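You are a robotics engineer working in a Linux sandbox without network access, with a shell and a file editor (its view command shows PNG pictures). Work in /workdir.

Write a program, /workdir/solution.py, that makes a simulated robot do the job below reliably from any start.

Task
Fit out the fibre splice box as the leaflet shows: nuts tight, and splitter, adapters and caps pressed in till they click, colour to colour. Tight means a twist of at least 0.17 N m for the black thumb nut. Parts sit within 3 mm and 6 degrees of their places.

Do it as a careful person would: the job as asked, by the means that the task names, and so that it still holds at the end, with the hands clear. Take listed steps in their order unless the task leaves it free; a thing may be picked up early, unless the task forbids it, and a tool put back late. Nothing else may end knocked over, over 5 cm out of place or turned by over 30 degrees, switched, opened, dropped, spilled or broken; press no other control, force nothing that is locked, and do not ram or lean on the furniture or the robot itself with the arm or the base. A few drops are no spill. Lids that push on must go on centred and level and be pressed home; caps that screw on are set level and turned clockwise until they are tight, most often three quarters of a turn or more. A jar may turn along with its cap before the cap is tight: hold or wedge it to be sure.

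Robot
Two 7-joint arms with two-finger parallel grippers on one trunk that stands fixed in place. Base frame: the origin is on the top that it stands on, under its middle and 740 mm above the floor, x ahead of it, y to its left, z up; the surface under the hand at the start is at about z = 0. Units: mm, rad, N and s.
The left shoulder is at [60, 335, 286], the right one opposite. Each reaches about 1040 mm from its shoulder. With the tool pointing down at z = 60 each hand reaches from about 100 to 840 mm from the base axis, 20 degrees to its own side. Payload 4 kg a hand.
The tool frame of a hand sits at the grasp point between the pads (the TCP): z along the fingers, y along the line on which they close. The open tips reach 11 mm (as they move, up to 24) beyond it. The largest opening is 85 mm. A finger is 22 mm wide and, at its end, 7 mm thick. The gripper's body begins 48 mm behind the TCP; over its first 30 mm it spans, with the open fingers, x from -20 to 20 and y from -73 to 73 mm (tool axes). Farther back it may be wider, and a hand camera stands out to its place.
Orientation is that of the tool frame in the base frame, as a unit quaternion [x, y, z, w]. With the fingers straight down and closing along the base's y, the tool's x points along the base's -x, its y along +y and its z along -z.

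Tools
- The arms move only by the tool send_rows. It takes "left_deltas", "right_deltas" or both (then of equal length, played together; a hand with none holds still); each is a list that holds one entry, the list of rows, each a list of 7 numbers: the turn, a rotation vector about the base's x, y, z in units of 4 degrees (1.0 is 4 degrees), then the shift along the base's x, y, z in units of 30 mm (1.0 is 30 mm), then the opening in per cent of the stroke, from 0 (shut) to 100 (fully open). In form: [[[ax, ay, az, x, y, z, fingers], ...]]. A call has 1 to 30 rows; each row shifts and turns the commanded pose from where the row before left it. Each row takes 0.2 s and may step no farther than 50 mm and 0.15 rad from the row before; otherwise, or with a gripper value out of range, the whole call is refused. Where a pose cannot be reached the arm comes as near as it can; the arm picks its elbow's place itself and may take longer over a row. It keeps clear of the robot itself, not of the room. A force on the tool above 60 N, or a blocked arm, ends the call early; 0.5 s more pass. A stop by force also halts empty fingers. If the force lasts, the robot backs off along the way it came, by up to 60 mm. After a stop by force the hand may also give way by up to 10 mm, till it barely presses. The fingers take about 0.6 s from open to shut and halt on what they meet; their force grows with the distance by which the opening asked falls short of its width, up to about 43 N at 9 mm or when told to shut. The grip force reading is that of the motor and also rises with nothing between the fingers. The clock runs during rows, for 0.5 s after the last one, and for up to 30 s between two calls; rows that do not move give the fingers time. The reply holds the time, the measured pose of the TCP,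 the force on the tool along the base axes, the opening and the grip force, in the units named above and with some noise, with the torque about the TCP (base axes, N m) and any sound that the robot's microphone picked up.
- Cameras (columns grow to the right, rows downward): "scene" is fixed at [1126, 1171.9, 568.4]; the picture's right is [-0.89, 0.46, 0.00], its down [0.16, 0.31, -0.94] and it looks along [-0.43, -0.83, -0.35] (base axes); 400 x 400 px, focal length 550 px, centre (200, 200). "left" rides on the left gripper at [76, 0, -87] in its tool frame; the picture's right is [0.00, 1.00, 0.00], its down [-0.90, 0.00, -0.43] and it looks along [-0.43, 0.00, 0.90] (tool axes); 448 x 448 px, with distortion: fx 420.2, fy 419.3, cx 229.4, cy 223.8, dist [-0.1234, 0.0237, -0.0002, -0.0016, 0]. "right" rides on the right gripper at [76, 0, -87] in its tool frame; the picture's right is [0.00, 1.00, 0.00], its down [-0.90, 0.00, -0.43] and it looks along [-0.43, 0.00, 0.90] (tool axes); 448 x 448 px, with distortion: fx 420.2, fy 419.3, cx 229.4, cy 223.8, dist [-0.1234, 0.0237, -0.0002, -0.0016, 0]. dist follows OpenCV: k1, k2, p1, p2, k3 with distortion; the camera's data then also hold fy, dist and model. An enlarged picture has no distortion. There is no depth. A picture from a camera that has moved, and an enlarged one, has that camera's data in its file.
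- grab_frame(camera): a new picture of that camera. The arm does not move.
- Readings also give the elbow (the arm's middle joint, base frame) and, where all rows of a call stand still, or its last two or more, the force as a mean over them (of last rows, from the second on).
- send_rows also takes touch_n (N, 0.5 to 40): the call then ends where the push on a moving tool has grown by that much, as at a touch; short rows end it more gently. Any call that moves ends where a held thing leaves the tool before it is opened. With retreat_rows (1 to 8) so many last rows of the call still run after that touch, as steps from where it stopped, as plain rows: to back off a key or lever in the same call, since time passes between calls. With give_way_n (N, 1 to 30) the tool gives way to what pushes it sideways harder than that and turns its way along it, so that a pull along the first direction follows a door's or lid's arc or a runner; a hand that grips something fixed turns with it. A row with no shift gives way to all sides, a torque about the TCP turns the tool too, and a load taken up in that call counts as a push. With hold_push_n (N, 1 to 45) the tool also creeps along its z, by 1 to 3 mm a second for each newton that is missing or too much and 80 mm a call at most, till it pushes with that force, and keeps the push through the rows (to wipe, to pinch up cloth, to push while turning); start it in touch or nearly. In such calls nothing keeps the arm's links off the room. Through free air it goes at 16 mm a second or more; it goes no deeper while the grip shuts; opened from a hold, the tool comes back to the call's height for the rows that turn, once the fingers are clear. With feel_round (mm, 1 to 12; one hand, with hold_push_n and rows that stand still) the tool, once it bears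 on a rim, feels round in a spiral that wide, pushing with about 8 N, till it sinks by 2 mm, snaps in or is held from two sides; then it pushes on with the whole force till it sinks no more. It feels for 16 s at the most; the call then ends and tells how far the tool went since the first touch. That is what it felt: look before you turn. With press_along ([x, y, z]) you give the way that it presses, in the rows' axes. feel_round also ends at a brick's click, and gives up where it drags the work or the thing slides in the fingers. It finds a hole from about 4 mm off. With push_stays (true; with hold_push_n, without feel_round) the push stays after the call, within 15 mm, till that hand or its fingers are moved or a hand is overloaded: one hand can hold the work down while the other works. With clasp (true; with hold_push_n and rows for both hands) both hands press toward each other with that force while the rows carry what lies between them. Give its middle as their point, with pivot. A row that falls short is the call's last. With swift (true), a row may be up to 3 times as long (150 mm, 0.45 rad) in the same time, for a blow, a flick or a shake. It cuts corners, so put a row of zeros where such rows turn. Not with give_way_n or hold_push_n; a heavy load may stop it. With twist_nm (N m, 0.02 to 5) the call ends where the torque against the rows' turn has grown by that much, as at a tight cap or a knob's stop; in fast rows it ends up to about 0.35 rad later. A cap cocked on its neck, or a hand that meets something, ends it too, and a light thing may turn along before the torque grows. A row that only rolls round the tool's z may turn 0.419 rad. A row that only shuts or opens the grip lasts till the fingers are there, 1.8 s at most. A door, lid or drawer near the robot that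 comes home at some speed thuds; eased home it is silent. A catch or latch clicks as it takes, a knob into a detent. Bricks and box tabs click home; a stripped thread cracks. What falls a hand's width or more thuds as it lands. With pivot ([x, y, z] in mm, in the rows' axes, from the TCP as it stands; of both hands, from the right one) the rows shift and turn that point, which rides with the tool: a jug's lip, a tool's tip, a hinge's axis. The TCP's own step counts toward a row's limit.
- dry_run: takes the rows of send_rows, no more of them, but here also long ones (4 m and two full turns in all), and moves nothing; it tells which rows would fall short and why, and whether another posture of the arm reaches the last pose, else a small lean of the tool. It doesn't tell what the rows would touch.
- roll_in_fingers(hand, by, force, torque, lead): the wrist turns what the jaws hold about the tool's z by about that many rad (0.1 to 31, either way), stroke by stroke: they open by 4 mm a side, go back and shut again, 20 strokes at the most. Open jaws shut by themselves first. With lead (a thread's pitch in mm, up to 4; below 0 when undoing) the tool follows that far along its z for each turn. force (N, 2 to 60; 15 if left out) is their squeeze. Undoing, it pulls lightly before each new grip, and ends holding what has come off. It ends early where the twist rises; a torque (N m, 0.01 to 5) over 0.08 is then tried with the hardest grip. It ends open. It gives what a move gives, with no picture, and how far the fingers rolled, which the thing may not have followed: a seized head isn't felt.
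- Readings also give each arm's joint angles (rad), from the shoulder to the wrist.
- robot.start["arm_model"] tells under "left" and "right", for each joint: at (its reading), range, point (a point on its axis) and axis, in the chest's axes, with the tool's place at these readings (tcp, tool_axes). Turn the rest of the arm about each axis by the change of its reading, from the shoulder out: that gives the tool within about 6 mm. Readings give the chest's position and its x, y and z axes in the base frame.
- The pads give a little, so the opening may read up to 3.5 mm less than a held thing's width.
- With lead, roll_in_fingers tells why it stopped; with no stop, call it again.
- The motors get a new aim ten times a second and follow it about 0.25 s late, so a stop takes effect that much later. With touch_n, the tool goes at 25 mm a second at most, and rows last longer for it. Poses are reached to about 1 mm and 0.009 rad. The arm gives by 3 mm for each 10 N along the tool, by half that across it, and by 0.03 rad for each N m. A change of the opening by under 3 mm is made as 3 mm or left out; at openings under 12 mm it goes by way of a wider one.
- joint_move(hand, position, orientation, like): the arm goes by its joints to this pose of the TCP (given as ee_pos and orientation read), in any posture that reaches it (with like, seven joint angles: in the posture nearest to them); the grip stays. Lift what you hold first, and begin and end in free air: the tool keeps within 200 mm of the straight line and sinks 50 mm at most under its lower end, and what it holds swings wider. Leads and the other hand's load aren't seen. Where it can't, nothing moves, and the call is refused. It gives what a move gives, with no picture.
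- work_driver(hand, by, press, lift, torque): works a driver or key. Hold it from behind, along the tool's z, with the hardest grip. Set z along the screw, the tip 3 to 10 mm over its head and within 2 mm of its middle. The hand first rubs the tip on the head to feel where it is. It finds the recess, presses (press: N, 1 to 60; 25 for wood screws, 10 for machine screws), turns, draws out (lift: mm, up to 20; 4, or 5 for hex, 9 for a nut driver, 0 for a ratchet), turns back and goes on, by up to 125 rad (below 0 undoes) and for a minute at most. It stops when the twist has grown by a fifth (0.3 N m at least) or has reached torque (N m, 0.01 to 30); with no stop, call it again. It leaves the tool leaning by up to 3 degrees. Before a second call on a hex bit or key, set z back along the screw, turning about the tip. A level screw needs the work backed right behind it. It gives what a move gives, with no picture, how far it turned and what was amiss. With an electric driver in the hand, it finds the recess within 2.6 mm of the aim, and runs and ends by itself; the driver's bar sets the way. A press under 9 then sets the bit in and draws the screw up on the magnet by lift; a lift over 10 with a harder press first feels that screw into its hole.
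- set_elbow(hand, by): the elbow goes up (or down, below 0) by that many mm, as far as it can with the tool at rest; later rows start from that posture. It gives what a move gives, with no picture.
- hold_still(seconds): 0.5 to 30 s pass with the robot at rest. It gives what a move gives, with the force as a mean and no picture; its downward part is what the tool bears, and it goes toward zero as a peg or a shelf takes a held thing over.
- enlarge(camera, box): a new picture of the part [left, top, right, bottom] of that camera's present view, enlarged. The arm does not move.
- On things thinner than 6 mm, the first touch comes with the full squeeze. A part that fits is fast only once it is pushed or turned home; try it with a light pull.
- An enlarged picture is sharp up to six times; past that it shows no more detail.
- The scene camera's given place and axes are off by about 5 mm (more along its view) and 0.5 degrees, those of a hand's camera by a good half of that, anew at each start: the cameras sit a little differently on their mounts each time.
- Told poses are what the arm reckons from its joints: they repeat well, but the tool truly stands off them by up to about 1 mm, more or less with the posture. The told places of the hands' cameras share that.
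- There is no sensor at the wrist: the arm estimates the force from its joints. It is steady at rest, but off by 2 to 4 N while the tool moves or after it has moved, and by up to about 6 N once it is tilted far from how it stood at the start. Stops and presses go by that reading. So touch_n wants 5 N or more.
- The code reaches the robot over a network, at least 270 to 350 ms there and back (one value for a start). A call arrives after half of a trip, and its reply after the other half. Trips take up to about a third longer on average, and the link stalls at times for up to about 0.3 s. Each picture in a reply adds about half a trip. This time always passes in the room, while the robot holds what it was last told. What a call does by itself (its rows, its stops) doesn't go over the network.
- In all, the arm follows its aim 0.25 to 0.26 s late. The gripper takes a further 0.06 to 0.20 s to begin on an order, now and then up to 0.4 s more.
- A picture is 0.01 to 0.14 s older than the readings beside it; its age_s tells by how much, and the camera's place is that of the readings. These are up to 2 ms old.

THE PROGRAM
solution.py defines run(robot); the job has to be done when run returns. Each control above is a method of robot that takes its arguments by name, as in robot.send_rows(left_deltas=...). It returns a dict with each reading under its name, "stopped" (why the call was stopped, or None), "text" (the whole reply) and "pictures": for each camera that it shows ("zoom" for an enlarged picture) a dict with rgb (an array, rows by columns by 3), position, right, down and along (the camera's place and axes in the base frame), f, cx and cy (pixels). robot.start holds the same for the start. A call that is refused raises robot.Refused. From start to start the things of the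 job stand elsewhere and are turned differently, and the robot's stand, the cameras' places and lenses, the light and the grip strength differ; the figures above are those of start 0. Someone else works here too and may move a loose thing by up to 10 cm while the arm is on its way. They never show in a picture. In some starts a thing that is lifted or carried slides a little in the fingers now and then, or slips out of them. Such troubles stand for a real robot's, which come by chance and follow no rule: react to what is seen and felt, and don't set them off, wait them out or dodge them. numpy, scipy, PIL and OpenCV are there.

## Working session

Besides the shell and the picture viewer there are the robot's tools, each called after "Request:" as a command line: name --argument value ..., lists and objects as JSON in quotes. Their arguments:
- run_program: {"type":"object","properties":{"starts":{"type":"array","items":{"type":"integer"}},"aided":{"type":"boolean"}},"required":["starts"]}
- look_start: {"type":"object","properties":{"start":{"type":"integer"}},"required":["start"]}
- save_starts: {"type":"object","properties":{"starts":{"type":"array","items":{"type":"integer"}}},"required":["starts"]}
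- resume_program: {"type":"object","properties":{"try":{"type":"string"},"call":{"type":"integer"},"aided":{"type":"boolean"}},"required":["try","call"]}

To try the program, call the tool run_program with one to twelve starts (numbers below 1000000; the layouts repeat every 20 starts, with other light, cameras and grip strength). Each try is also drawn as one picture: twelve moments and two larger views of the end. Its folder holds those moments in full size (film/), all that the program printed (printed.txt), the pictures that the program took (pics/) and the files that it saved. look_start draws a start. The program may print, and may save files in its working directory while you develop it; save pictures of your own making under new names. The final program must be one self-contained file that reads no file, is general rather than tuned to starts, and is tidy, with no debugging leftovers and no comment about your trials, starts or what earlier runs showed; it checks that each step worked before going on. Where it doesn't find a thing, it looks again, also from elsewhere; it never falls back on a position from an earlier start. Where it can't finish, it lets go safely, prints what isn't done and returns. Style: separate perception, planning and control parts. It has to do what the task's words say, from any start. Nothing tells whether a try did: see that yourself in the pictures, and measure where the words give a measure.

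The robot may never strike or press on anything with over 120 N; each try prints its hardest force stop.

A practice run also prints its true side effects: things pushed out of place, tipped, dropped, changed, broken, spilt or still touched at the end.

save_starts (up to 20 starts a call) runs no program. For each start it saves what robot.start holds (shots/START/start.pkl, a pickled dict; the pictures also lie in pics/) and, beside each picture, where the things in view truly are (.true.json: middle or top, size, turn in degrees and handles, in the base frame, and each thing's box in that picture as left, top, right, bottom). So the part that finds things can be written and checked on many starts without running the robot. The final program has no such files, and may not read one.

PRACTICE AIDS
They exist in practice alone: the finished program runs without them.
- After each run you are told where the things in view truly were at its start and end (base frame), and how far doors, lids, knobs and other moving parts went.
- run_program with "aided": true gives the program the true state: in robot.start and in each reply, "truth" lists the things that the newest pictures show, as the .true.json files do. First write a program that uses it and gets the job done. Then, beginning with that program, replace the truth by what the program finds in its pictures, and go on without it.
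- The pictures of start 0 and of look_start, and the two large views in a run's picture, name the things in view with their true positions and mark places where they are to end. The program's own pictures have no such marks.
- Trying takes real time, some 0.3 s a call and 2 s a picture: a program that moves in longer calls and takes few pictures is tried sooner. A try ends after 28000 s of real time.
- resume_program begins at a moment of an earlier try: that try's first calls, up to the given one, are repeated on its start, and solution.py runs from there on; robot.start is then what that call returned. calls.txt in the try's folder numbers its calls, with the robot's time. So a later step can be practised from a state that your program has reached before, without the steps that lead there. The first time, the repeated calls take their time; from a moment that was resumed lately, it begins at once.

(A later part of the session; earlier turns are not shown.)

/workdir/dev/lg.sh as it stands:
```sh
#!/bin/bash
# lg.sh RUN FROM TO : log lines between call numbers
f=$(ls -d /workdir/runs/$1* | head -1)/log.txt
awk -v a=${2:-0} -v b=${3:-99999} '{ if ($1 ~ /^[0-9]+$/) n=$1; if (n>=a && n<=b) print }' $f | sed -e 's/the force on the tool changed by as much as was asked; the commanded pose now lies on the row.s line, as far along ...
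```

Request:
run_program --starts '[61,62,63,65,66,67,71,76,77,79,82,99]' --aided true

```text
start 61: the program ran to its end; ended at 1554 s after 739 calls; force stops 0; side effects: none; picture: runs/021_start61/film.png
truly, at the start (base frame, mm): splice box base middle [441.0, -70.0, 35.0], turned 3.0 degrees; cable grommet middle [519.0, 246.0, 13.0], turned 15.0 degrees; cable grommet middle [428.0, 87.0, 13.0], turned 9.0 degrees; slack fibre drum middle [622.0, -82.0, 13.0], turned 45.0 degrees; blue splice cassette middle [539.0, -317.0, 6.0], turned 95.0 degrees; orange splice cassette middle [446.0, -309.0, 6.0], turned -89.0 degrees; green splice cassette middle [630.0, -304.0, 6.0], turned 85.0 degrees; cassette cover middle [257.0, -344.0, 9.0], turned 76.0 degrees; blue bulkhead adapter middle [254.0, 324.0, 12.0], turned -30.0 degrees; blue sealing cap middle [699.0, -25.0, 9.0], turned -83.0 degrees; green bulkhead adapter middle [411.0, 351.0, 12.0], turned 103.0 degrees; green sealing cap middle [375.0, 258.0, 9.0], turned 123.0 degrees; red bulkhead adapter middle [494.0, 407.0, 12.0], turned 104.0 degrees; red sealing cap middle [345.0, 135.0, 9.0], turned -103.0 degrees; yellow bulkhead adapter middle [622.0, 123.0, 12.0], turned -118.0 degrees; yellow sealing cap middle [576.0, 244.0, 9.0], turned -112.0 degrees
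truly, at the end (base frame, mm): splice box base middle [441.0, -69.0, 35.0], turned 3.0 degrees; cable grommet middle [570.0, -83.0, 19.0], turned 3.0 degrees; cable grommet middle [314.0, -96.0, 19.0], turned 3.0 degrees; slack fibre drum middle [382.0, -85.0, 19.0], turned 62.0 degrees; blue splice cassette middle [439.0, -17.0, 26.0], turned 3.0 degrees; orange splice cassette middle [439.0, -17.0, 38.0], turned -177.0 degrees; green splice cassette middle [439.0, -17.0, 50.0], turned 3.0 degrees; cassette cover middle [438.0, -17.0, 65.0], turned -177.0 degrees; blue bulkhead adapter middle [372.0, -137.0, 32.0], turned 126.0 degrees; blue sealing cap middle [372.0, -137.0, 47.0], turned -68.0 degrees; green bulkhead adapter middle [420.0, -135.0, 32.0], turned 37.0 degrees; green sealing cap middle [420.0, -135.0, 47.0], turned 140.0 degrees; red bulkhead adapter middle [468.0, -132.0, 32.0], turned -161.0 degrees; red sealing cap middle [468.0, -132.0, 47.0], turned -145.0 degrees; yellow bulkhead adapter middle [516.0, -130.0, 32.0], turned -159.0 degrees; yellow sealing cap middle [516.0, -130.0, 47.0], turned -91.0 degrees
182 Trying again: the thumb nut did not come between the fingers.
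454 Trying again: the green adapter left the fingers.
739 The splice box is fitted out.

start 62: the program ran to its end; ended at 331 s after 194 calls; force stops 0; side effects: none; picture: runs/021_start62/film.png
truly, at the start (base frame, mm): splice box base middle [403.0, -78.0, 35.0], turned 45.0 degrees; cable grommet middle [563.0, 141.0, 13.0], turned -137.0 degrees; cable grommet middle [487.0, 174.0, 13.0], turned -153.0 degrees; slack fibre drum middle [440.0, -276.0, 13.0], turned 100.0 degrees; blue splice cassette middle [265.0, -302.0, 6.0], turned 43.0 degrees; orange splice cassette middle [180.0, -244.0, 6.0], turned 46.0 degrees; green splice cassette middle [339.0, -368.0, 6.0], turned 48.0 degrees; cassette cover middle [13.0, -138.0, 9.0], turned 47.0 degrees; blue bulkhead adapter middle [334.0, 68.0, 12.0], turned -33.0 degrees; blue sealing cap middle [611.0, -81.0, 9.0], turned 153.0 degrees; green bulkhead adapter middle [580.0, -127.0, 12.0], turned 179.0 degrees; green sealing cap middle [290.0, 13.0, 9.0], turned 161.0 degrees; red bulkhead adapter middle [215.0, -28.0, 12.0], turned -157.0 degrees; red sealing cap middle [423.0, 154.0, 9.0], turned 100.0 degrees; yellow bulkhead adapter middle [498.0, -187.0, 12.0], turned 160.0 degrees; yellow sealing cap middle [645.0, 280.0, 9.0], turned -65.0 degrees
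truly, at the end (base frame, mm): splice box base middle [403.0, -78.0, 35.0], turned 45.0 degrees; cable grommet middle [563.0, 141.0, 13.0], turned -137.0 degrees; cable grommet middle [487.0, 174.0, 13.0], turned -153.0 degrees; slack fibre drum middle [446.0, -283.0, 13.0], turned 100.0 degrees; blue splice cassette middle [367.0, -40.0, 26.0], turned 45.0 degrees; orange splice cassette middle [365.0, -41.0, 38.0], turned -135.0 degrees; green splice cassette middle [295.0, -316.0, 6.0], turned 48.0 degrees; cassette cover middle [13.0, -138.0, 9.0], turned 47.0 degrees; blue bulkhead adapter middle [334.0, 68.0, 12.0], turned -33.0 degrees; blue sealing cap middle [611.0, -81.0, 9.0], turned 153.0 degrees; green bulkhead adapter middle [580.0, -127.0, 12.0], turned 179.0 degrees; red bulkhead adapter middle [215.0, -28.0, 12.0], turned -157.0 degrees; red sealing cap middle [423.0, 154.0, 9.0], turned 100.0 degrees; yellow bulkhead adapter middle [498.0, -187.0, 12.0], turned 160.0 degrees; yellow sealing cap middle [645.0, 280.0, 9.0], turned -65.0 degrees; splitter module middle [665.0, 167.0, 7.0], turned 4.0 degrees
81 Trying again: the blue cassette left the fingers.
192 Trying again: the green cassette did not come between the fingers.
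ers) or [find_fallen(views, shape, others, np.r_[place[:2], 20], 160)]
                                                               ~~~~~~~~~~~^^^^^^^^^^^^^^^^^^^^^^^^^^^^^^^^^^^^^^^^^^^^^^^^^
  File "solution.py", line 1941, in f
    r=g(*a,**k); show(r,*a,**k); return r
  File "solution.py", line 857, in find_fallen
    for point in likely_places(views, masks, shape, place, reach):
                 ~~~~~~~~~~~~~^^^^^^^^^^^^^^^^^^^^^^^^^^^^^^^^^^^
  File "solution.py", line 831, in likely_places
    if votes.max() > 0.06:
       ^^^^^^^^^
AttributeError: 'int' object has no attribute 'max'

start 63: the program ran to its end; ended at 1448 s after 687 calls; force stops 0; side effects: none; picture: runs/021_start63/film.png
truly, at the start (base frame, mm): splice box base middle [490.0, -20.0, 35.0], turned 90.0 degrees; cable grommet middle [541.0, 412.0, 13.0], turned 7.0 degrees; cable grommet middle [663.0, 221.0, 13.0], turned 124.0 degrees; slack fibre drum middle [379.0, -262.0, 13.0], turned -7.0 degrees; blue splice cassette middle [558.0, -269.0, 6.0], turned 88.0 degrees; orange splice cassette middle [476.0, -302.0, 6.0], turned 85.0 degrees; green splice cassette middle [638.0, -229.0, 6.0], turned 93.0 degrees; cassette cover middle [258.0, -343.0, 9.0], turned -122.0 degrees; blue bulkhead adapter middle [400.0, 243.0, 12.0], turned -128.0 degrees; blue sealing cap middle [343.0, 317.0, 9.0], turned 104.0 degrees; green bulkhead adapter middle [650.0, 315.0, 12.0], turned -42.0 degrees; green sealing cap middle [497.0, 260.0, 9.0], turned -139.0 degrees; red bulkhead adapter middle [659.0, 26.0, 12.0], turned 3.0 degrees; red sealing cap middle [462.0, 399.0, 9.0], turned 120.0 degrees; yellow bulkhead adapter middle [359.0, -29.0, 12.0], turned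 -44.0 degrees; yellow sealing cap middle [521.0, 146.0, 9.0], turned -90.0 degrees
truly, at the end (base frame, mm): splice box base middle [490.0, -20.0, 35.0], turned 90.0 degrees; cable grommet middle [509.0, 107.0, 19.0], turned 90.0 degrees; cable grommet middle [511.0, -148.0, 19.0], turned 90.0 degrees; slack fibre drum middle [502.0, -80.0, 19.0], turned -56.0 degrees; blue splice cassette middle [438.0, -20.0, 26.0], turned 90.0 degrees; orange splice cassette middle [438.0, -20.0, 38.0], turned 90.0 degrees; green splice cassette middle [439.0, -19.0, 50.0], turned 90.0 degrees; cassette cover middle [438.0, -21.0, 65.0], turned -90.0 degrees; blue bulkhead adapter middle [554.0, -92.0, 32.0], turned -153.0 degrees; blue sealing cap middle [554.0, -92.0, 47.0], turned 141.0 degrees; green bulkhead adapter middle [554.0, -44.0, 32.0], turned -150.0 degrees; green sealing cap middle [554.0, -44.0, 47.0], turned 176.0 degrees; red bulkhead adapter middle [554.0, 4.0, 32.0], turned -149.0 degrees; red sealing cap middle [554.0, 4.0, 47.0], turned 114.0 degrees; yellow bulkhead adapter middle [554.0, 52.0, 32.0], turned -58.0 degrees; yellow sealing cap middle [554.0, 52.0, 47.0], turned -30.0 degrees
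687 The splice box is fitted out.

start 65: the program ran to its end; ended at 982 s after 398 calls; force stops 0; side effects: none; picture: runs/021_start65/film.png
truly, at the start (base frame, mm): splice box base middle [505.0, 59.0, 35.0], turned 90.0 degrees; cable grommet middle [362.0, 415.0, 13.0], turned 57.0 degrees; cable grommet middle [461.0, 385.0, 13.0], turned -9.0 degrees; slack fibre drum middle [650.0, 128.0, 13.0], turned -98.0 degrees; blue splice cassette middle [548.0, -209.0, 6.0], turned 86.0 degrees; orange splice cassette middle [428.0, -162.0, 6.0], turned 88.0 degrees; green splice cassette middle [643.0, -210.0, 6.0], turned 76.0 degrees; cassette cover middle [352.0, -74.0, 9.0], turned -91.0 degrees; blue bulkhead adapter middle [329.0, 215.0, 12.0], turned -55.0 degrees; blue sealing cap middle [385.0, 371.0, 9.0], turned 35.0 degrees; green bulkhead adapter middle [435.0, 519.0, 12.0], turned -134.0 degrees; green sealing cap middle [436.0, 468.0, 9.0], turned -138.0 degrees; red bulkhead adapter middle [260.0, 282.0, 12.0], turned 61.0 degrees; red sealing cap middle [672.0, 277.0, 9.0], turned -19.0 degrees; yellow bulkhead adapter middle [553.0, 310.0, 12.0], turned -162.0 degrees; yellow sealing cap middle [643.0, 0.0, 9.0], turned 64.0 degrees
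truly, at the end (base frame, mm): splice box base middle [504.0, 59.0, 35.0], turned 90.0 degrees; cable grommet middle [524.0, 188.0, 19.0], turned 90.0 degrees; cable grommet middle [526.0, -69.0, 19.0], turned 91.0 degrees; slack fibre drum middle [516.0, 0.0, 19.0], turned 3.0 degrees; blue splice cassette middle [453.0, 60.0, 26.0], turned 90.0 degrees; orange splice cassette middle [452.0, 60.0, 38.0], turned 90.0 degrees; green splice cassette middle [452.0, 59.0, 50.0], turned 90.0 degrees; cassette cover middle [453.0, 59.0, 65.0], turned -90.0 degrees; blue bulkhead adapter middle [343.0, 245.0, 12.0], turned 123.0 degrees; blue sealing cap middle [385.0, 371.0, 9.0], turned 35.0 degrees; green bulkhead adapter middle [435.0, 519.0, 12.0], turned -134.0 degrees; green sealing cap middle [436.0, 468.0, 9.0], turned -138.0 degrees; red bulkhead adapter middle [260.0, 282.0, 12.0], turned 61.0 degrees; red sealing cap middle [672.0, 277.0, 9.0], turned -19.0 degrees; yellow bulkhead adapter middle [553.0, 310.0, 12.0], turned -162.0 degrees; yellow sealing cap middle [643.0, 0.0, 9.0], turned 64.0 degrees
396 Trying again: the blue adapter left the fingers.
ers) or [find_fallen(views, shape, others, np.r_[place[:2], 20], 160)]
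                                                               ~~~~~~~~~~~^^^^^^^^^^^^^^^^^^^^^^^^^^^^^^^^^^^^^^^^^^^^^^^^^
  File "solution.py", line 1941, in f
    r=g(*a,**k); show(r,*a,**k); return r
  File "solution.py", line 857, in find_fallen
    for point in likely_places(views, masks, shape, place, reach):
                 ~~~~~~~~~~~~~^^^^^^^^^^^^^^^^^^^^^^^^^^^^^^^^^^^
  File "solution.py", line 831, in likely_places
    if votes.max() > 0.06:
       ^^^^^^^^^
AttributeError: 'int' object has no attribute 'max'

start 66: the program ran to its end; ended at 1524 s after 726 calls; force stops 0; side effects: none; picture: runs/021_start66/film.png
truly, at the start (base frame, mm): splice box base middle [440.0, -16.0, 35.0], turned 75.0 degrees; cable grommet middle [672.0, 121.0, 13.0], turned -94.0 degrees; cable grommet middle [682.0, 337.0, 13.0], turned -41.0 degrees; slack fibre drum middle [618.0, -72.0, 13.0], turned 154.0 degrees; blue splice cassette middle [556.0, -276.0, 6.0], turned 89.0 degrees; orange splice cassette middle [462.0, -297.0, 6.0], turned -89.0 degrees; green splice cassette middle [652.0, -309.0, 6.0], turned 76.0 degrees; cassette cover middle [261.0, -332.0, 9.0], turned -74.0 degrees; blue bulkhead adapter middle [655.0, 217.0, 12.0], turned 166.0 degrees; blue sealing cap middle [514.0, 320.0, 9.0], turned 162.0 degrees; green bulkhead adapter middle [646.0, 71.0, 12.0], turned -79.0 degrees; green sealing cap middle [381.0, 306.0, 9.0], turned -117.0 degrees; red bulkhead adapter middle [307.0, 322.0, 12.0], turned 58.0 degrees; red sealing cap middle [429.0, 395.0, 9.0], turned -108.0 degrees; yellow bulkhead adapter middle [645.0, 418.0, 12.0], turned -58.0 degrees; yellow sealing cap middle [341.0, 213.0, 9.0], turned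 162.0 degrees
truly, at the end (base frame, mm): splice box base middle [440.0, -16.0, 35.0], turned 75.0 degrees; cable grommet middle [427.0, -144.0, 19.0], turned -106.0 degrees; cable grommet middle [492.0, 103.0, 19.0], turned -105.0 degrees; slack fibre drum middle [436.0, -76.0, 19.0], turned 83.0 degrees; blue splice cassette middle [390.0, -2.0, 26.0], turned 76.0 degrees; orange splice cassette middle [390.0, -2.0, 38.0], turned -104.0 degrees; green splice cassette middle [390.0, -2.0, 50.0], turned 76.0 degrees; cassette cover middle [390.0, -3.0, 65.0], turned -105.0 degrees; blue bulkhead adapter middle [484.0, -102.0, 32.0], turned -150.0 degrees; blue sealing cap middle [484.0, -102.0, 47.0], turned 169.0 degrees; green bulkhead adapter middle [496.0, -55.0, 32.0], turned -149.0 degrees; green sealing cap middle [496.0, -55.0, 47.0], turned -109.0 degrees; red bulkhead adapter middle [508.0, -9.0, 32.0], turned -59.0 degrees; red sealing cap middle [508.0, -9.0, 47.0], turned -116.0 degrees; yellow bulkhead adapter middle [520.0, 38.0, 32.0], turned -134.0 degrees; yellow sealing cap middle [520.0, 38.0, 47.0], turned 178.0 degrees
186 Trying again: the thumb nut left the fingers.
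726 The splice box is fitted out.

start 67: the program ran to its end; ended at 1466 s after 712 calls; force stops 0; side effects: none; picture: runs/021_start67/film.png
truly, at the start (base frame, mm): splice box base middle [469.0, -21.0, 35.0], turned 85.0 degrees; cable grommet middle [333.0, 76.0, 13.0], turned -155.0 degrees; cable grommet middle [642.0, 361.0, 13.0], turned -119.0 degrees; slack fibre drum middle [636.0, 3.0, 13.0], turned -109.0 degrees; blue splice cassette middle [547.0, -275.0, 6.0], turned 90.0 degrees; orange splice cassette middle [470.0, -280.0, 6.0], turned 93.0 degrees; green splice cassette middle [645.0, -306.0, 6.0], turned -77.0 degrees; cassette cover middle [385.0, -354.0, 9.0], turned 91.0 degrees; blue bulkhead adapter middle [322.0, -49.0, 12.0], turned 94.0 degrees; blue sealing cap middle [677.0, 145.0, 9.0], turned 13.0 degrees; green bulkhead adapter middle [247.0, 227.0, 12.0], turned -92.0 degrees; green sealing cap middle [632.0, 235.0, 9.0], turned -107.0 degrees; red bulkhead adapter middle [409.0, 285.0, 12.0], turned -48.0 degrees; red sealing cap middle [326.0, 247.0, 9.0], turned -42.0 degrees; yellow bulkhead adapter middle [507.0, 215.0, 12.0], turned 48.0 degrees; yellow sealing cap middle [419.0, 373.0, 9.0], turned -107.0 degrees
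truly, at the end (base frame, mm): splice box base middle [469.0, -21.0, 35.0], turned 85.0 degrees; cable grommet middle [477.0, -151.0, 19.0], turned 85.0 degrees; cable grommet middle [501.0, 104.0, 19.0], turned -95.0 degrees; slack fibre drum middle [475.0, -82.0, 19.0], turned -87.0 degrees; blue splice cassette middle [418.0, -15.0, 26.0], turned -95.0 degrees; orange splice cassette middle [417.0, -15.0, 38.0], turned 85.0 degrees; green splice cassette middle [417.0, -16.0, 50.0], turned -95.0 degrees; cassette cover middle [417.0, -16.0, 65.0], turned 85.0 degrees; blue bulkhead adapter middle [526.0, -98.0, 32.0], turned 130.0 degrees; blue sealing cap middle [526.0, -98.0, 47.0], turned 34.0 degrees; green bulkhead adapter middle [530.0, -51.0, 32.0], turned -63.0 degrees; green sealing cap middle [530.0, -51.0, 47.0], turned -107.0 degrees; red bulkhead adapter middle [535.0, -3.0, 32.0], turned -138.0 degrees; red sealing cap middle [535.0, -3.0, 47.0], turned -43.0 degrees; yellow bulkhead adapter middle [539.0, 45.0, 32.0], turned -83.0 degrees; yellow sealing cap middle [539.0, 45.0, 47.0], turned -110.0 degrees
76 Trying again: the blue cassette did not come between the fingers.
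712 The splice box is fitted out.

start 71: the program ran to its end; ended at 1431 s after 702 calls; force stops 0; side effects: none; picture: runs/021_start71/film.png
truly, at the start (base frame, mm): splice box base middle [490.0, -70.0, 35.0], turned 90.0 degrees; cable grommet middle [522.0, 180.0, 13.0], turned 22.0 degrees; cable grommet middle [434.0, 373.0, 13.0], turned 62.0 degrees; slack fibre drum middle [677.0, 111.0, 13.0], turned -88.0 degrees; blue splice cassette middle [560.0, -363.0, 6.0], turned 92.0 degrees; orange splice cassette middle [480.0, -309.0, 6.0], turned 88.0 degrees; green splice cassette middle [641.0, -253.0, 6.0], turned 93.0 degrees; cassette cover middle [350.0, -326.0, 9.0], turned 8.0 degrees; blue bulkhead adapter middle [568.0, 233.0, 12.0], turned 25.0 degrees; blue sealing cap middle [336.0, 195.0, 9.0], turned 68.0 degrees; green bulkhead adapter middle [631.0, 206.0, 12.0], turned 9.0 degrees; green sealing cap middle [546.0, 347.0, 9.0], turned -107.0 degrees; red bulkhead adapter middle [669.0, 11.0, 12.0], turned 167.0 degrees; red sealing cap middle [345.0, 133.0, 9.0], turned -20.0 degrees; yellow bulkhead adapter middle [451.0, 290.0, 12.0], turned -74.0 degrees; yellow sealing cap middle [331.0, -112.0, 9.0], turned 60.0 degrees
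truly, at the end (base frame, mm): splice box base middle [490.0, -70.0, 35.0], turned 90.0 degrees; cable grommet middle [509.0, -198.0, 19.0], turned 90.0 degrees; cable grommet middle [510.0, 58.0, 19.0], turned 90.0 degrees; slack fibre drum middle [502.0, -130.0, 19.0], turned 150.0 degrees; blue splice cassette middle [438.0, -70.0, 26.0], turned 90.0 degrees; orange splice cassette middle [437.0, -70.0, 38.0], turned 90.0 degrees; green splice cassette middle [438.0, -69.0, 50.0], turned 90.0 degrees; cassette cover middle [439.0, -70.0, 65.0], turned 90.0 degrees; blue bulkhead adapter middle [554.0, -142.0, 32.0], turned -165.0 degrees; blue sealing cap middle [554.0, -142.0, 47.0], turned 63.0 degrees; green bulkhead adapter middle [554.0, -94.0, 32.0], turned -149.0 degrees; green sealing cap middle [554.0, -94.0, 47.0], turned -87.0 degrees; red bulkhead adapter middle [554.0, -46.0, 32.0], turned -148.0 degrees; red sealing cap middle [554.0, -46.0, 47.0], turned -27.0 degrees; yellow bulkhead adapter middle [554.0, 2.0, 31.0], turned -149.0 degrees; yellow sealing cap middle [554.0, 2.0, 47.0], turned 87.0 degrees
702 The splice box is fitted out.

start 76: the program ran to its end; ended at 1479 s after 720 calls; force stops 0; side effects: none; picture: runs/021_start76/film.png
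truly, at the start (base frame, mm): splice box base middle [471.0, -32.0, 35.0], turned 91.0 degrees; cable grommet middle [597.0, 253.0, 13.0], turned -3.0 degrees; cable grommet middle [323.0, 182.0, 13.0], turned -116.0 degrees; slack fibre drum middle [657.0, -103.0, 13.0], turned 7.0 degrees; blue splice cassette middle [546.0, -257.0, 6.0], turned 87.0 degrees; orange splice cassette middle [432.0, -271.0, 6.0], turned 73.0 degrees; green splice cassette middle [625.0, -227.0, 6.0], turned 88.0 degrees; cassette cover middle [284.0, -345.0, 9.0], turned 105.0 degrees; blue bulkhead adapter middle [610.0, 85.0, 12.0], turned -65.0 degrees; blue sealing cap middle [613.0, -23.0, 9.0], turned 45.0 degrees; green bulkhead adapter middle [345.0, 195.0, 12.0], turned 96.0 degrees; green sealing cap middle [403.0, 252.0, 9.0], turned 171.0 degrees; red bulkhead adapter middle [320.0, 59.0, 12.0], turned 23.0 degrees; red sealing cap middle [421.0, 351.0, 9.0], turned 125.0 degrees; yellow bulkhead adapter middle [596.0, 414.0, 12.0], turned -95.0 degrees; yellow sealing cap middle [326.0, 107.0, 9.0], turned 79.0 degrees
truly, at the end (base frame, mm): splice box base middle [470.0, -32.0, 35.0], turned 91.0 degrees; cable grommet middle [494.0, -160.0, 19.0], turned 91.0 degrees; cable grommet middle [488.0, 97.0, 19.0], turned -89.0 degrees; slack fibre drum middle [484.0, -91.0, 19.0], turned -47.0 degrees; blue splice cassette middle [419.0, -33.0, 26.0], turned 91.0 degrees; orange splice cassette middle [418.0, -32.0, 38.0], turned 91.0 degrees; green splice cassette middle [418.0, -32.0, 50.0], turned 92.0 degrees; cassette cover middle [419.0, -34.0, 65.0], turned 91.0 degrees; blue bulkhead adapter middle [536.0, -103.0, 32.0], turned -147.0 degrees; blue sealing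 cap middle [536.0, -103.0, 47.0], turned 53.0 degrees; green bulkhead adapter middle [535.0, -55.0, 32.0], turned 56.0 degrees; green sealing cap middle [535.0, -55.0, 47.0], turned -171.0 degrees; red bulkhead adapter middle [534.0, -7.0, 32.0], turned 151.0 degrees; red sealing cap middle [534.0, -7.0, 47.0], turned 144.0 degrees; yellow bulkhead adapter middle [532.0, 41.0, 32.0], turned -147.0 degrees; yellow sealing cap middle [533.0, 41.0, 47.0], turned 43.0 degrees
720 The splice box is fitted out.

start 77: the program ran to its end; ended at 1504 s after 718 calls; force stops 0; side effects: none; picture: runs/021_start77/film.png
truly, at the start (base frame, mm): splice box base middle [490.0, -20.0, 35.0], turned 90.0 degrees; cable grommet middle [578.0, 368.0, 13.0], turned -30.0 degrees; cable grommet middle [273.0, 229.0, 13.0], turned 159.0 degrees; slack fibre drum middle [636.0, -92.0, 13.0], turned -33.0 degrees; blue splice cassette middle [556.0, -273.0, 6.0], turned 87.0 degrees; orange splice cassette middle [454.0, -267.0, 6.0], turned 94.0 degrees; green splice cassette middle [657.0, -314.0, 6.0], turned 85.0 degrees; cassette cover middle [323.0, -361.0, 9.0], turned -156.0 degrees; blue bulkhead adapter middle [393.0, 283.0, 12.0], turned -86.0 degrees; blue sealing cap middle [653.0, 273.0, 9.0], turned 108.0 degrees; green bulkhead adapter middle [637.0, -11.0, 12.0], turned -1.0 degrees; green sealing cap middle [474.0, 230.0, 9.0], turned 142.0 degrees; red bulkhead adapter middle [656.0, 75.0, 12.0], turned -163.0 degrees; red sealing cap middle [352.0, 110.0, 9.0], turned 85.0 degrees; yellow bulkhead adapter middle [655.0, 177.0, 12.0], turned 54.0 degrees; yellow sealing cap middle [643.0, 30.0, 9.0], turned 89.0 degrees
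truly, at the end (base frame, mm): splice box base middle [490.0, -20.0, 35.0], turned 90.0 degrees; cable grommet middle [510.0, 108.0, 19.0], turned -90.0 degrees; cable grommet middle [510.0, -148.0, 19.0], turned -90.0 degrees; slack fibre drum middle [502.0, -81.0, 19.0], turned 72.0 degrees; blue splice cassette middle [439.0, -19.0, 26.0], turned 90.0 degrees; orange splice cassette middle [438.0, -19.0, 38.0], turned 90.0 degrees; green splice cassette middle [438.0, -19.0, 50.0], turned 90.0 degrees; cassette cover middle [439.0, -20.0, 65.0], turned -90.0 degrees; blue bulkhead adapter middle [554.0, -92.0, 32.0], turned -148.0 degrees; blue sealing cap middle [554.0, -92.0, 47.0], turned 112.0 degrees; green bulkhead adapter middle [554.0, -44.0, 32.0], turned 135.0 degrees; green sealing cap middle [554.0, -44.0, 47.0], turned 161.0 degrees; red bulkhead adapter middle [554.0, 4.0, 32.0], turned -147.0 degrees; red sealing cap middle [554.0, 4.0, 47.0], turned 83.0 degrees; yellow bulkhead adapter middle [554.0, 52.0, 31.0], turned -137.0 degrees; yellow sealing cap middle [554.0, 52.0, 47.0], turned 77.0 degrees
718 The splice box is fitted out.

start 79: the program ran to its end; ended at 205 s after 114 calls; force stops 0; side effects: none; picture: runs/021_start79/film.png
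truly, at the start (base frame, mm): splice box base middle [403.0, -78.0, 35.0], turned 45.0 degrees; cable grommet middle [780.0, 17.0, 13.0], turned 149.0 degrees; cable grommet middle [766.0, 189.0, 13.0], turned -104.0 degrees; slack fibre drum middle [457.0, -239.0, 13.0], turned 25.0 degrees; blue splice cassette middle [272.0, -301.0, 6.0], turned 41.0 degrees; orange splice cassette middle [172.0, -230.0, 6.0], turned 79.0 degrees; green splice cassette middle [308.0, -393.0, 6.0], turned 56.0 degrees; cassette cover middle [68.0, -128.0, 9.0], turned -114.0 degrees; blue bulkhead adapter middle [279.0, 7.0, 12.0], turned -147.0 degrees; blue sealing cap middle [669.0, 227.0, 9.0], turned 127.0 degrees; green bulkhead adapter middle [733.0, 73.0, 12.0], turned 110.0 degrees; green sealing cap middle [603.0, -119.0, 9.0], turned -103.0 degrees; red bulkhead adapter middle [634.0, 62.0, 12.0], turned 146.0 degrees; red sealing cap middle [596.0, 109.0, 9.0], turned -132.0 degrees; yellow bulkhead adapter middle [220.0, -53.0, 12.0], turned -45.0 degrees; yellow sealing cap middle [344.0, 86.0, 9.0], turned 12.0 degrees
truly, at the end (base frame, mm): splice box base middle [403.0, -78.0, 35.0], turned 45.0 degrees; cable grommet middle [780.0, 17.0, 13.0], turned 149.0 degrees; cable grommet middle [766.0, 189.0, 13.0], turned -104.0 degrees; slack fibre drum middle [457.0, -239.0, 13.0], turned 25.0 degrees; blue splice cassette middle [365.0, -41.0, 26.0], turned 45.0 degrees; orange splice cassette middle [172.0, -295.0, 6.0], turned 80.0 degrees; green splice cassette middle [308.0, -393.0, 6.0], turned 56.0 degrees; cassette cover middle [68.0, -128.0, 9.0], turned -114.0 degrees; blue bulkhead adapter middle [279.0, 7.0, 12.0], turned -147.0 degrees; blue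 sealing cap middle [669.0, 227.0, 9.0], turned 127.0 degrees; green bulkhead adapter middle [733.0, 73.0, 12.0], turned 110.0 degrees; green sealing cap middle [603.0, -119.0, 9.0], turned -103.0 degrees; red bulkhead adapter middle [634.0, 62.0, 12.0], turned 146.0 degrees; red sealing cap middle [596.0, 109.0, 9.0], turned -132.0 degrees; yellow bulkhead adapter middle [220.0, -53.0, 12.0], turned -45.0 degrees; yellow sealing cap middle [344.0, 86.0, 9.0], turned 12.0 degrees
110 Trying again: the orange cassette did not come between the fingers.
ers) or [find_fallen(views, shape, others, np.r_[place[:2], 20], 160)]
                                                               ~~~~~~~~~~~^^^^^^^^^^^^^^^^^^^^^^^^^^^^^^^^^^^^^^^^^^^^^^^^^
  File "solution.py", line 1941, in f
    r=g(*a,**k); show(r,*a,**k); return r
  File "solution.py", line 857, in find_fallen
    for point in likely_places(views, masks, shape, place, reach):
                 ~~~~~~~~~~~~~^^^^^^^^^^^^^^^^^^^^^^^^^^^^^^^^^^^
  File "solution.py", line 831, in likely_places
    if votes.max() > 0.06:
       ^^^^^^^^^
AttributeError: 'int' object has no attribute 'max'

start 82: the program ran to its end; ended at 542 s after 324 calls; force stops 0; side effects: sb blue cassette on the floor; picture: runs/021_start82/film.png
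truly, at the start (base frame, mm): splice box base middle [403.0, -78.0, 35.0], turned 45.0 degrees; cable grommet middle [563.0, 141.0, 13.0], turned -137.0 degrees; cable grommet middle [487.0, 174.0, 13.0], turned -153.0 degrees; slack fibre drum middle [440.0, -276.0, 13.0], turned 100.0 degrees; blue splice cassette middle [265.0, -302.0, 6.0], turned 43.0 degrees; orange splice cassette middle [180.0, -244.0, 6.0], turned 46.0 degrees; green splice cassette middle [339.0, -368.0, 6.0], turned 48.0 degrees; cassette cover middle [13.0, -138.0, 9.0], turned 47.0 degrees; blue bulkhead adapter middle [334.0, 68.0, 12.0], turned -33.0 degrees; blue sealing cap middle [611.0, -81.0, 9.0], turned 153.0 degrees; green bulkhead adapter middle [580.0, -127.0, 12.0], turned 179.0 degrees; green sealing cap middle [290.0, 13.0, 9.0], turned 161.0 degrees; red bulkhead adapter middle [215.0, -28.0, 12.0], turned -157.0 degrees; red sealing cap middle [423.0, 154.0, 9.0], turned 100.0 degrees; yellow bulkhead adapter middle [498.0, -187.0, 12.0], turned 160.0 degrees; yellow sealing cap middle [645.0, 280.0, 9.0], turned -65.0 degrees
truly, at the end (base frame, mm): splice box base middle [403.0, -78.0, 35.0], turned 45.0 degrees; cable grommet middle [563.0, 141.0, 13.0], turned -137.0 degrees; cable grommet middle [487.0, 174.0, 13.0], turned -153.0 degrees; slack fibre drum middle [440.0, -276.0, 13.0], turned 100.0 degrees; orange splice cassette middle [180.0, -244.0, 6.0], turned 46.0 degrees; green splice cassette middle [339.0, -368.0, 6.0], turned 48.0 degrees; cassette cover middle [13.0, -138.0, 9.0], turned 47.0 degrees; blue bulkhead adapter middle [334.0, 68.0, 12.0], turned -33.0 degrees; blue sealing cap middle [611.0, -81.0, 9.0], turned 153.0 degrees; green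 bulkhead adapter middle [580.0, -127.0, 12.0], turned 179.0 degrees; green sealing cap middle [290.0, 13.0, 9.0], turned 161.0 degrees; red bulkhead adapter middle [215.0, -28.0, 12.0], turned -157.0 degrees; red sealing cap middle [423.0, 154.0, 9.0], turned 100.0 degrees; yellow bulkhead adapter middle [498.0, -187.0, 12.0], turned 160.0 degrees; yellow sealing cap middle [645.0, 280.0, 9.0], turned -65.0 degrees; splitter module middle [665.0, 167.0, 7.0], turned 4.0 degrees
84 Trying again: the blue cassette could not be brought over its place.
113 Trying again: the blue cassette is not where it was.
160 Trying again: the blue cassette was not found.
204 Trying again: the blue cassette was not found.
240 Trying again: the blue cassette was not found.
284 Trying again: the blue cassette was not found.
320 Trying again: the blue cassette was not found.
324 Not done: blue cassette, orange cassette, green cassette, cover, thumb nut, thumb nut, drum, splitter, grommet, grommet, blue adapter, green adapter, red adapter, yellow adapter, blue cap, green cap, red cap, yellow cap

start 99: the program ran to its end; ended at 2147 s after 1154 calls; force stops 0; side effects: none; picture: runs/021_start99/film.png
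truly, at the start (base frame, mm): splice box base middle [403.0, -78.0, 35.0], turned 45.0 degrees; cable grommet middle [780.0, 17.0, 13.0], turned 149.0 degrees; cable grommet middle [766.0, 189.0, 13.0], turned -104.0 degrees; slack fibre drum middle [457.0, -239.0, 13.0], turned 25.0 degrees; blue splice cassette middle [272.0, -301.0, 6.0], turned 41.0 degrees; orange splice cassette middle [172.0, -230.0, 6.0], turned 79.0 degrees; green splice cassette middle [308.0, -393.0, 6.0], turned 56.0 degrees; cassette cover middle [68.0, -128.0, 9.0], turned -114.0 degrees; blue bulkhead adapter middle [279.0, 7.0, 12.0], turned -147.0 degrees; blue sealing cap middle [669.0, 227.0, 9.0], turned 127.0 degrees; green bulkhead adapter middle [733.0, 73.0, 12.0], turned 110.0 degrees; green sealing cap middle [603.0, -119.0, 9.0], turned -103.0 degrees; red bulkhead adapter middle [634.0, 62.0, 12.0], turned 146.0 degrees; red sealing cap middle [596.0, 109.0, 9.0], turned -132.0 degrees; yellow bulkhead adapter middle [220.0, -53.0, 12.0], turned -45.0 degrees; yellow sealing cap middle [344.0, 86.0, 9.0], turned 12.0 degrees
truly, at the end (base frame, mm): splice box base middle [403.0, -78.0, 35.0], turned 45.0 degrees; cable grommet middle [326.0, -183.0, 19.0], turned 45.0 degrees; cable grommet middle [507.0, -1.0, 19.0], turned -135.0 degrees; slack fibre drum middle [368.0, -129.0, 19.0], turned 68.0 degrees; blue splice cassette middle [366.0, -40.0, 26.0], turned 45.0 degrees; orange splice cassette middle [366.0, -42.0, 38.0], turned 45.0 degrees; green splice cassette middle [365.0, -41.0, 50.0], turned 45.0 degrees; cassette cover middle [367.0, -41.0, 65.0], turned -135.0 degrees; blue bulkhead adapter middle [397.0, -174.0, 32.0], turned 120.0 degrees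; blue sealing cap middle [397.0, -174.0, 47.0], turned 141.0 degrees; green bulkhead adapter middle [431.0, -140.0, 32.0], turned 121.0 degrees; green sealing cap middle [431.0, -140.0, 47.0], turned -134.0 degrees; red bulkhead adapter middle [465.0, -106.0, 32.0], turned 162.0 degrees; red sealing cap middle [501.0, 176.0, 9.0], turned -171.0 degrees; yellow bulkhead adapter middle [499.0, -71.0, 32.0], turned -153.0 degrees; yellow sealing cap middle [344.0, 86.0, 9.0], turned 12.0 degrees
520 Trying again: the red adapter left the fingers.
708 Trying again: the red cap left the fingers.
783 Trying again: the red cap does not go in.
872 Trying again: the red cap does not go in.
943 Trying again: the red cap does not go in.
1014 Trying again: the red cap does not go in.
1115 Trying again: the red cap does not go in.
1148 Trying again: the red cap left the fingers.
1154 Not done: red cap, yellow cap
```

```bash
cd /workdir/dev; W=280 ./lg.sh 021_start62 178 200 | grep -v '^      err' | head -40; echo ----; W=280 ./lg.sh 021_start65 385 400 | grep -v '^      err'| head -30; echo ----; W=280 ./lg.sh 021_start79 100 115 | grep -v '^      err' | head -30
```

```text
180 313s l 15  [469.9, 479.4, 318.9] F [-1.5, -1.5, -0.7] gap 64.0 0.0
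183 316s r 8  [377.1, -376.6, 107.4] F [-2.6, 0.1, -0.8] gap 84.8 0.0
186 319s r 4  [324.8, -331.0, 107.2] F [-1.2, -1.5, -1.2] gap 84.8 0.1
   fallen [184, 187] green cassette [ 339. -367.    6.] 20 (338.4,-367.9,6.4 y47.7 z[-0. -0.  1.]) -> (338.4,-367.9,6.4 y47.7 z[-0. -0.  1.]) [('TRUE', [339.0, -368.0, 6.0], 48.0, 0)]
   recognise [184, 187] green cassette [ 338.8 -367.3    5.8] (338.4,-367.9,6.4 y47.7 z[-0. -0.  1.]) [('TRUE', [339.0, -368.0, 6.0], 48.0, 0)]
190 325s r 4  [346.8, -359.6, 73.0] F [-1.8, -1.3, -0.6] gap 70.0 0.0
191 326s r 2  [343.9, -361.6, 51.2] F [-2.5, -1.1, -0.8] gap 70.0 0.1
192 328s r 8 {'touch_n': 8} [341.2, -364.2, 28.9] F [-1.6, -0.9, 1.4] gap 70.0 0.3 stopped in row 8: TOUCH
## Trying again: the green cassette did not come between the fingers.
194 331s r 5  [351.6, -351.8, 123.6] F [-3.3, -0.6, -2.9] gap 70.0 0.0
   stock [] 0 []
Traceback (most recent call last):
  File "solution.py", line 1966, in run
    try: _run(_Proxy(robot))
         ~~~~^^^^^^^^^^^^^^^
  File "solution.py", line 1889, in run
    job.work()
    ~~~~~~~~^^
  File "solution.py", line 1867, in work
    self.attempt(self.steps[0], trouble, afresh=failures % 3 == 2)
    ~~~~~~~~~~~~^^^^^^^^^^^^^^^^^^^^^^^^^^^^^^^^^^^^^^^^^^^^^^^^^^
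  File "solution.py", line 1853, in attempt
    self.search(lost.shape, lost.pose[:3, 3])
    ~~~~~~~~~~~^^^^^^^^^^^^^^^^^^^^^^^^^^^^^^
  File "solution.py", line 1569, in search
    found = take_stock(views, self.table, [shape], others) or [find_fallen(views, shape, others, np.r_[place[:2], 20], 160)]
                                                               ~~~~~~~~~~~^^^^^^^^^^^^^^^^^^^^^^^^^^^^^^^^^^^^^^^^^^^^^^^^^
  File "solution.py", line 1941, in f
    r=g(*a,**k); show(r,*a,**k); return r
  File "solution.py", line 857, in find_fallen
    for point in likely_places(views, masks, shape, place, reach):
                 ~~~~~~~~~~~~~^^^^^^^^^^^^^^^^^^^^^^^^^^^^^^^^^^^
  File "solution.py", line 831, in likely_places
    if votes.max() > 0.06:
       ^^^^^^^^^
AttributeError: 'int' object has no attribute 'max'

real 546 cpu 73
----
385 966s l 4  [304.1, 190.2, 113.4] F [-0.1, 0.4, 0.7] gap 85.1 0.1
   recognise [383, 386] blue adapter [328.7 215.3  12.1] (328.2,215.7,11.6 y-145.1 z[-0.57  0.82 -0.  ]) [('TRUE', [329.0, 215.0, 12.0], -55.0, 90)]
389 969s l 4  [331.8, 210.4, 77.5] F [0.2, -0.9, -0.5] gap 38.3 0.0
390 971s l 2  [331.6, 210.3, 55.7] F [0.0, -1.2, 1.0] gap 38.3 0.1
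391 973s l 8 {'touch_n': 8} [332.4, 210.4, 27.3] F [-1.3, -1.5, 1.0] gap 38.3 0.0
392 974s l 1  [332.6, 210.4, 27.6] F [-1.2, -1.4, 1.2] gap 23.1 37.0
     fit fit_held 393 [ 0.2 -0.2  0.3] [-0.5 -0.3 -0. ] support 0.64 
     fit fit_held 393 [-0.3  1.3  0.3] [-0.5 -0.3 -1.5] support 0.65 
     fit fit_held 393 [ 1.4 -1.1  0.3] [-0.5 -0.3 -1.5] support 0.64 
     fit fit_held 393 [0.  0.1 0.1] [-0.3 -0.2 -0.2] support 0.23 
     fit fit_held 393 [ 0.1 -0.1 -0.1] [-1.2 -0.8  0.1] support 0.19 
   held 393 [ 0.3 -0.6 -0.3] [ 0.   0.6 -0. ] moved 0.7 0.6 (328.8,215.8,11.9 y-145.1 z[-0.57  0.82 -0.01]) [('TRUE', [329.0, 216.0, 12.0], -165.0, 90)]
394 976s l 4  [332.3, 210.3, 83.3] F [-0.4, 0.2, -1.6] gap 23.1 36.7
396 980s l 26  [331.6, 219.7, 94.3] F [1.0, 0.1, -0.5] gap 0.0 30.1 stopped in row 9: the held thing left the tool; the commanded pose is now the measured one
## Trying again: the blue adapter left the fingers.
398 982s l 3  [332.0, 228.5, 124.3] F [0.2, -0.2, -1.3] gap 0.0 29.6
   stock [] 0 []
Traceback (most recent call last):
  File "solution.py", line 1966, in run
    try: _run(_Proxy(robot))
         ~~~~^^^^^^^^^^^^^^^
  File "solution.py", line 1889, in run
    job.work()
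    ~~~~~~~~^^
  File "solution.py", line 1867, in work
    self.attempt(self.steps[0], trouble, afresh=failures % 3 == 2)
    ~~~~~~~~~~~~^^^^^^^^^^^^^^^^^^^^^^^^^^^^^^^^^^^^^^^^^^^^^^^^^^
  File "solution.py", line 1853, in attempt
    self.search(lost.shape, lost.pose[:3, 3])
    ~~~~~~~~~~~^^^^^^^^^^^^^^^^^^^^^^^^^^^^^^
----
101 dry left hand would fall short: row 2 (row 2: the arm would meet the other arm; short by 20.0 mm and 0.0 rad; no clear posture reaches the last pose from here; it does with the tool turned by [-0.262, 0.052, 0.0] rad about the base axes)
102 dry left hand would fall short: row 27 (row 27: the arm would meet the robot's body; short by 11.0 mm and 0.0 rad; no clear posture reaches the last pose from here; it does with the tool turned by [-0.262, 0.052, 0.0] rad about the base axes)
103 dry left hand would fall short: row 4 (row 4: the arm would meet the other arm; short by 23.0 mm and 0.0 rad; no clear posture reaches the last pose from here; it does with the tool turned by [-0.262, 0.052, 0.0] rad about the base axes)
104 dry left hand would fall short: row 15, 16 (row 15: the arm would meet the other arm; short by 15.0 mm and 0.0 rad; no clear posture reaches the last pose from here; it does with the tool turned by [-0.262, 0.052, 0.0] rad about the base axes)
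   recognise [100] orange cassette [ 173.  -230.5    5.9] (171.5,-230.0,5.7 y79.4 z[0. 0. 1.]) [('TRUE', [172.0, -230.0, 6.0], 79.0, 0)]
107 192s l 4  [171.3, -230.3, 72.2] F [0.3, 0.4, -0.7] gap 70.3 0.1
108 193s l 2  [171.1, -229.8, 50.2] F [-0.4, -1.0, 1.1] gap 70.3 0.0
109 196s l 8 {'touch_n': 8} [173.4, -230.9, 26.4] F [1.2, 1.1, 8.7] gap 71.2 3.5
110 197s l 1  [171.4, -230.6, 27.8] F [-1.5, -1.3, 2.5] gap 70.3 0.7
## Trying again: the orange cassette did not come between the fingers.
112 199s l 5  [171.9, -230.1, 124.7] F [1.9, 0.5, -2.8] gap 70.3 0.1
114 204s l 21  [469.5, 480.0, 318.5] F [-0.3, 0.3, 0.7] gap 70.3 0.0
   stock [] 0 []
Traceback (most recent call last):
  File "solution.py", line 1966, in run
    try: _run(_Proxy(robot))
         ~~~~^^^^^^^^^^^^^^^
  File "solution.py", line 1889, in run
    job.work()
    ~~~~~~~~^^
  File "solution.py", line 1867, in work
    self.attempt(self.steps[0], trouble, afresh=failures % 3 == 2)
    ~~~~~~~~~~~~^^^^^^^^^^^^^^^^^^^^^^^^^^^^^^^^^^^^^^^^^^^^^^^^^^
  File "solution.py", line 1853, in attempt
    self.search(lost.shape, lost.pose[:3, 3])
    ~~~~~~~~~~~^^^^^^^^^^^^^^^^^^^^^^^^^^^^^^
  File "solution.py", line 1569, in search
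    found = take_stock(views, self.table, [shape], others) or [find_fallen(views, shape, others, np.r_[place[:2], 20], 160)]
                                                               ~~~~~~~~~~~^^^^^^^^^^^^^^^^^^^^^^^^^^^^^^^^^^^^^^^^^^^^^^^^^
  File "solution.py", line 1941, in f
```

```bash
cd /workdir/dev && W=250 ./lg.sh 021_start82 66 116 | grep -v '^      err' | cut -c1-250
```

```text
66 125s l 19  [469.2, 480.9, 318.5] F [0.5, -0.8, -0.1] gap 85.2 0.1
69 129s r 10  [313.2, -305.0, 107.9] F [-0.8, -0.2, -0.1] gap 85.2 0.1
72 132s r 4  [265.9, -253.8, 107.7] F [-1.3, 0.7, -1.1] gap 85.2 0.0
   fallen [70, 73] blue cassette [ 266. -301.    6.] 20 (264.6,-302.2,5.6 y42.9 z[-0. -0.  1.]) -> (264.6,-302.2,5.5 y42.9 z[-0. -0.  1.]) [('TRUE', [265.0, -302.0, 6.0], 43.0, 0)]
   recognise [70, 73] blue cassette [ 266.1 -301.4    5.9] (264.6,-302.2,5.5 y42.9 z[-0. -0.  1.]) [('TRUE', [265.0, -302.0, 6.0], 43.0, 0)]
76 138s r 4  [284.6, -284.1, 73.0] F [-2.5, 0.3, 0.6] gap 69.9 0.1
77 140s r 2  [281.7, -285.9, 51.4] F [-0.8, -0.4, -0.6] gap 69.9 0.0
78 142s r 8 {'touch_n': 8} [278.3, -289.6, 23.3] F [-0.5, -1.7, 0.2] gap 69.9 0.0
79 144s r 1  [278.3, -289.6, 23.2] F [-0.7, -1.1, -0.8] gap 56.0 37.6
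     fit fit_held 80 [-0.3 -0.1  0.2] [-0.1  0.1 -0. ] support 0.74 
     fit fit_held 80 [-0.6 -0.4  0.2] [-0.  -0.1 -0.1] support 0.61 
     fit fit_held 80 [ 0.8  0.9 -0.1] [-0.1  0.1 -0. ] support 0.74 
     fit fit_held 80 [0.3 0.5 0.6] [ 0.1 -0.1 -0.1] support 0.35 
     fit fit_held 80 [ 0.   0.2 -0.8] [ 0.1 -0.  -0.1] support 0.38 
   held 80 [-0.3  0.4 -0.1] [-0.  -0.2  0.1] moved 0.5 0.2 (264.6,-302.7,5.7 y42.8 z[0. 0. 1.]) [('TRUE', [265.0, -302.0, 6.0], 43.0, 0)]
81 147s r 4  [278.1, -289.5, 78.4] F [-0.7, -0.1, -1.6] gap 56.0 37.6
82 dry right hand would fall short: row 16, 17, 18 (row 16: joint 1 at its end (1 is at the shoulder); short by 8.0 mm and 0.0 rad; another posture of the arm reaches the last pose)
83 dry right hand would fall short: row 23, 24, 25, 26, 27, 28, 29 (row 23: joint 1 at its end (1 is at the shoulder); short by 12.0 mm and 0.0 rad; another posture of the arm reaches the last pose)
84 dry right hand would fall short: row 18, 19, 20, 21 (row 18: joint 1 at its end (1 is at the shoulder); short by 9.0 mm and 0.0 rad; another posture of the arm reaches the last pose)
## Trying again: the blue cassette could not be brought over its place.
86 152s r 3  [284.6, -284.3, 124.1] F [-1.8, -0.6, -0.9] gap 56.0 37.9
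88 158s r 23  [558.7, -243.8, 77.5] F [-1.7, 0.6, -0.8] gap 56.0 37.4
89 160s r 3  [559.4, -243.8, 43.4] F [-1.5, 0.2, -0.8] gap 56.0 37.9
90 163s r 11 {'touch_n': 6} [559.0, -244.8, 23.5] F [-1.9, 0.5, 1.7] gap 56.0 37.3 stopped in row 10: TOUCH
91 164s r 1  [559.1, -244.8, 23.5] F [-1.7, 0.6, 1.3] gap 68.0 0.1 heard: thud
93 166s r 4  [564.2, -235.5, 78.0] F [-0.2, 0.0, -0.9] gap 68.0 0.0
94 dry right hand would fall short: row 7, 8 (row 7: joint 1 at its end (1 is at the shoulder); short by 6.0 mm and 0.0 rad; another posture of the arm reaches the last pose)
95 dry right hand would fall short: row 9 (row 9: joint 1 at its end (1 is at the shoulder); short by 84.0 mm and 0.0 rad; another posture of the arm reaches the last pose)
96 dry right hand would fall short: row 13 (row 13: joint 1 at its end (1 is at the shoulder); short by 84.0 mm and 0.0 rad; another posture of the arm reaches the last pose)
97 dry right hand would fall short: row 11, 12, 13, 14 (row 11: joint 1 at its end (1 is at the shoulder); short by 4.0 mm and 0.0 rad; another posture of the arm reaches the last pose)
99 172s r 10  [469.2, -480.4, 320.9] F [-1.6, -0.4, 0.7] gap 68.0 0.0
101 176s l 15  [366.8, -40.4, 124.3] F [0.2, 0.1, 1.5] gap 68.4 0.1
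103 178s l 2  [366.7, -40.6, 131.4] F [-0.2, 2.5, -0.6] gap 68.4 0.0
     fit measure_box 104 [-0.4  0.3  0.4] [ 0.  0. -0.] support 0.97 
     fit is_on_seat 104 [ 0.5  0.7 -0.6] [ 0.1 -0.1  0.1] support 0.10 like 0.00
106 183s l 15  [470.5, 479.7, 319.1] F [-0.1, -1.0, 0.5] gap 68.4 0.1
109 187s r 9  [580.1, -276.9, 106.9] F [-0.8, -0.2, 0.4] gap 85.2 0.1
112 190s r 4  [519.6, -242.7, 106.7] F [-0.6, -0.1, 0.4] gap 85.2 0.0
   fallen [110, 113] blue cassette [ 550. -260.    6.] 20 None -> None []
   recognise [110, 113] blue cassette [ 550. -260.    6.] None []
## Trying again: the blue cassette is not where it was.
115 192s r 2  [519.9, -242.1, 124.8] F [-0.3, 0.1, -2.2] gap 85.2 0.1
```

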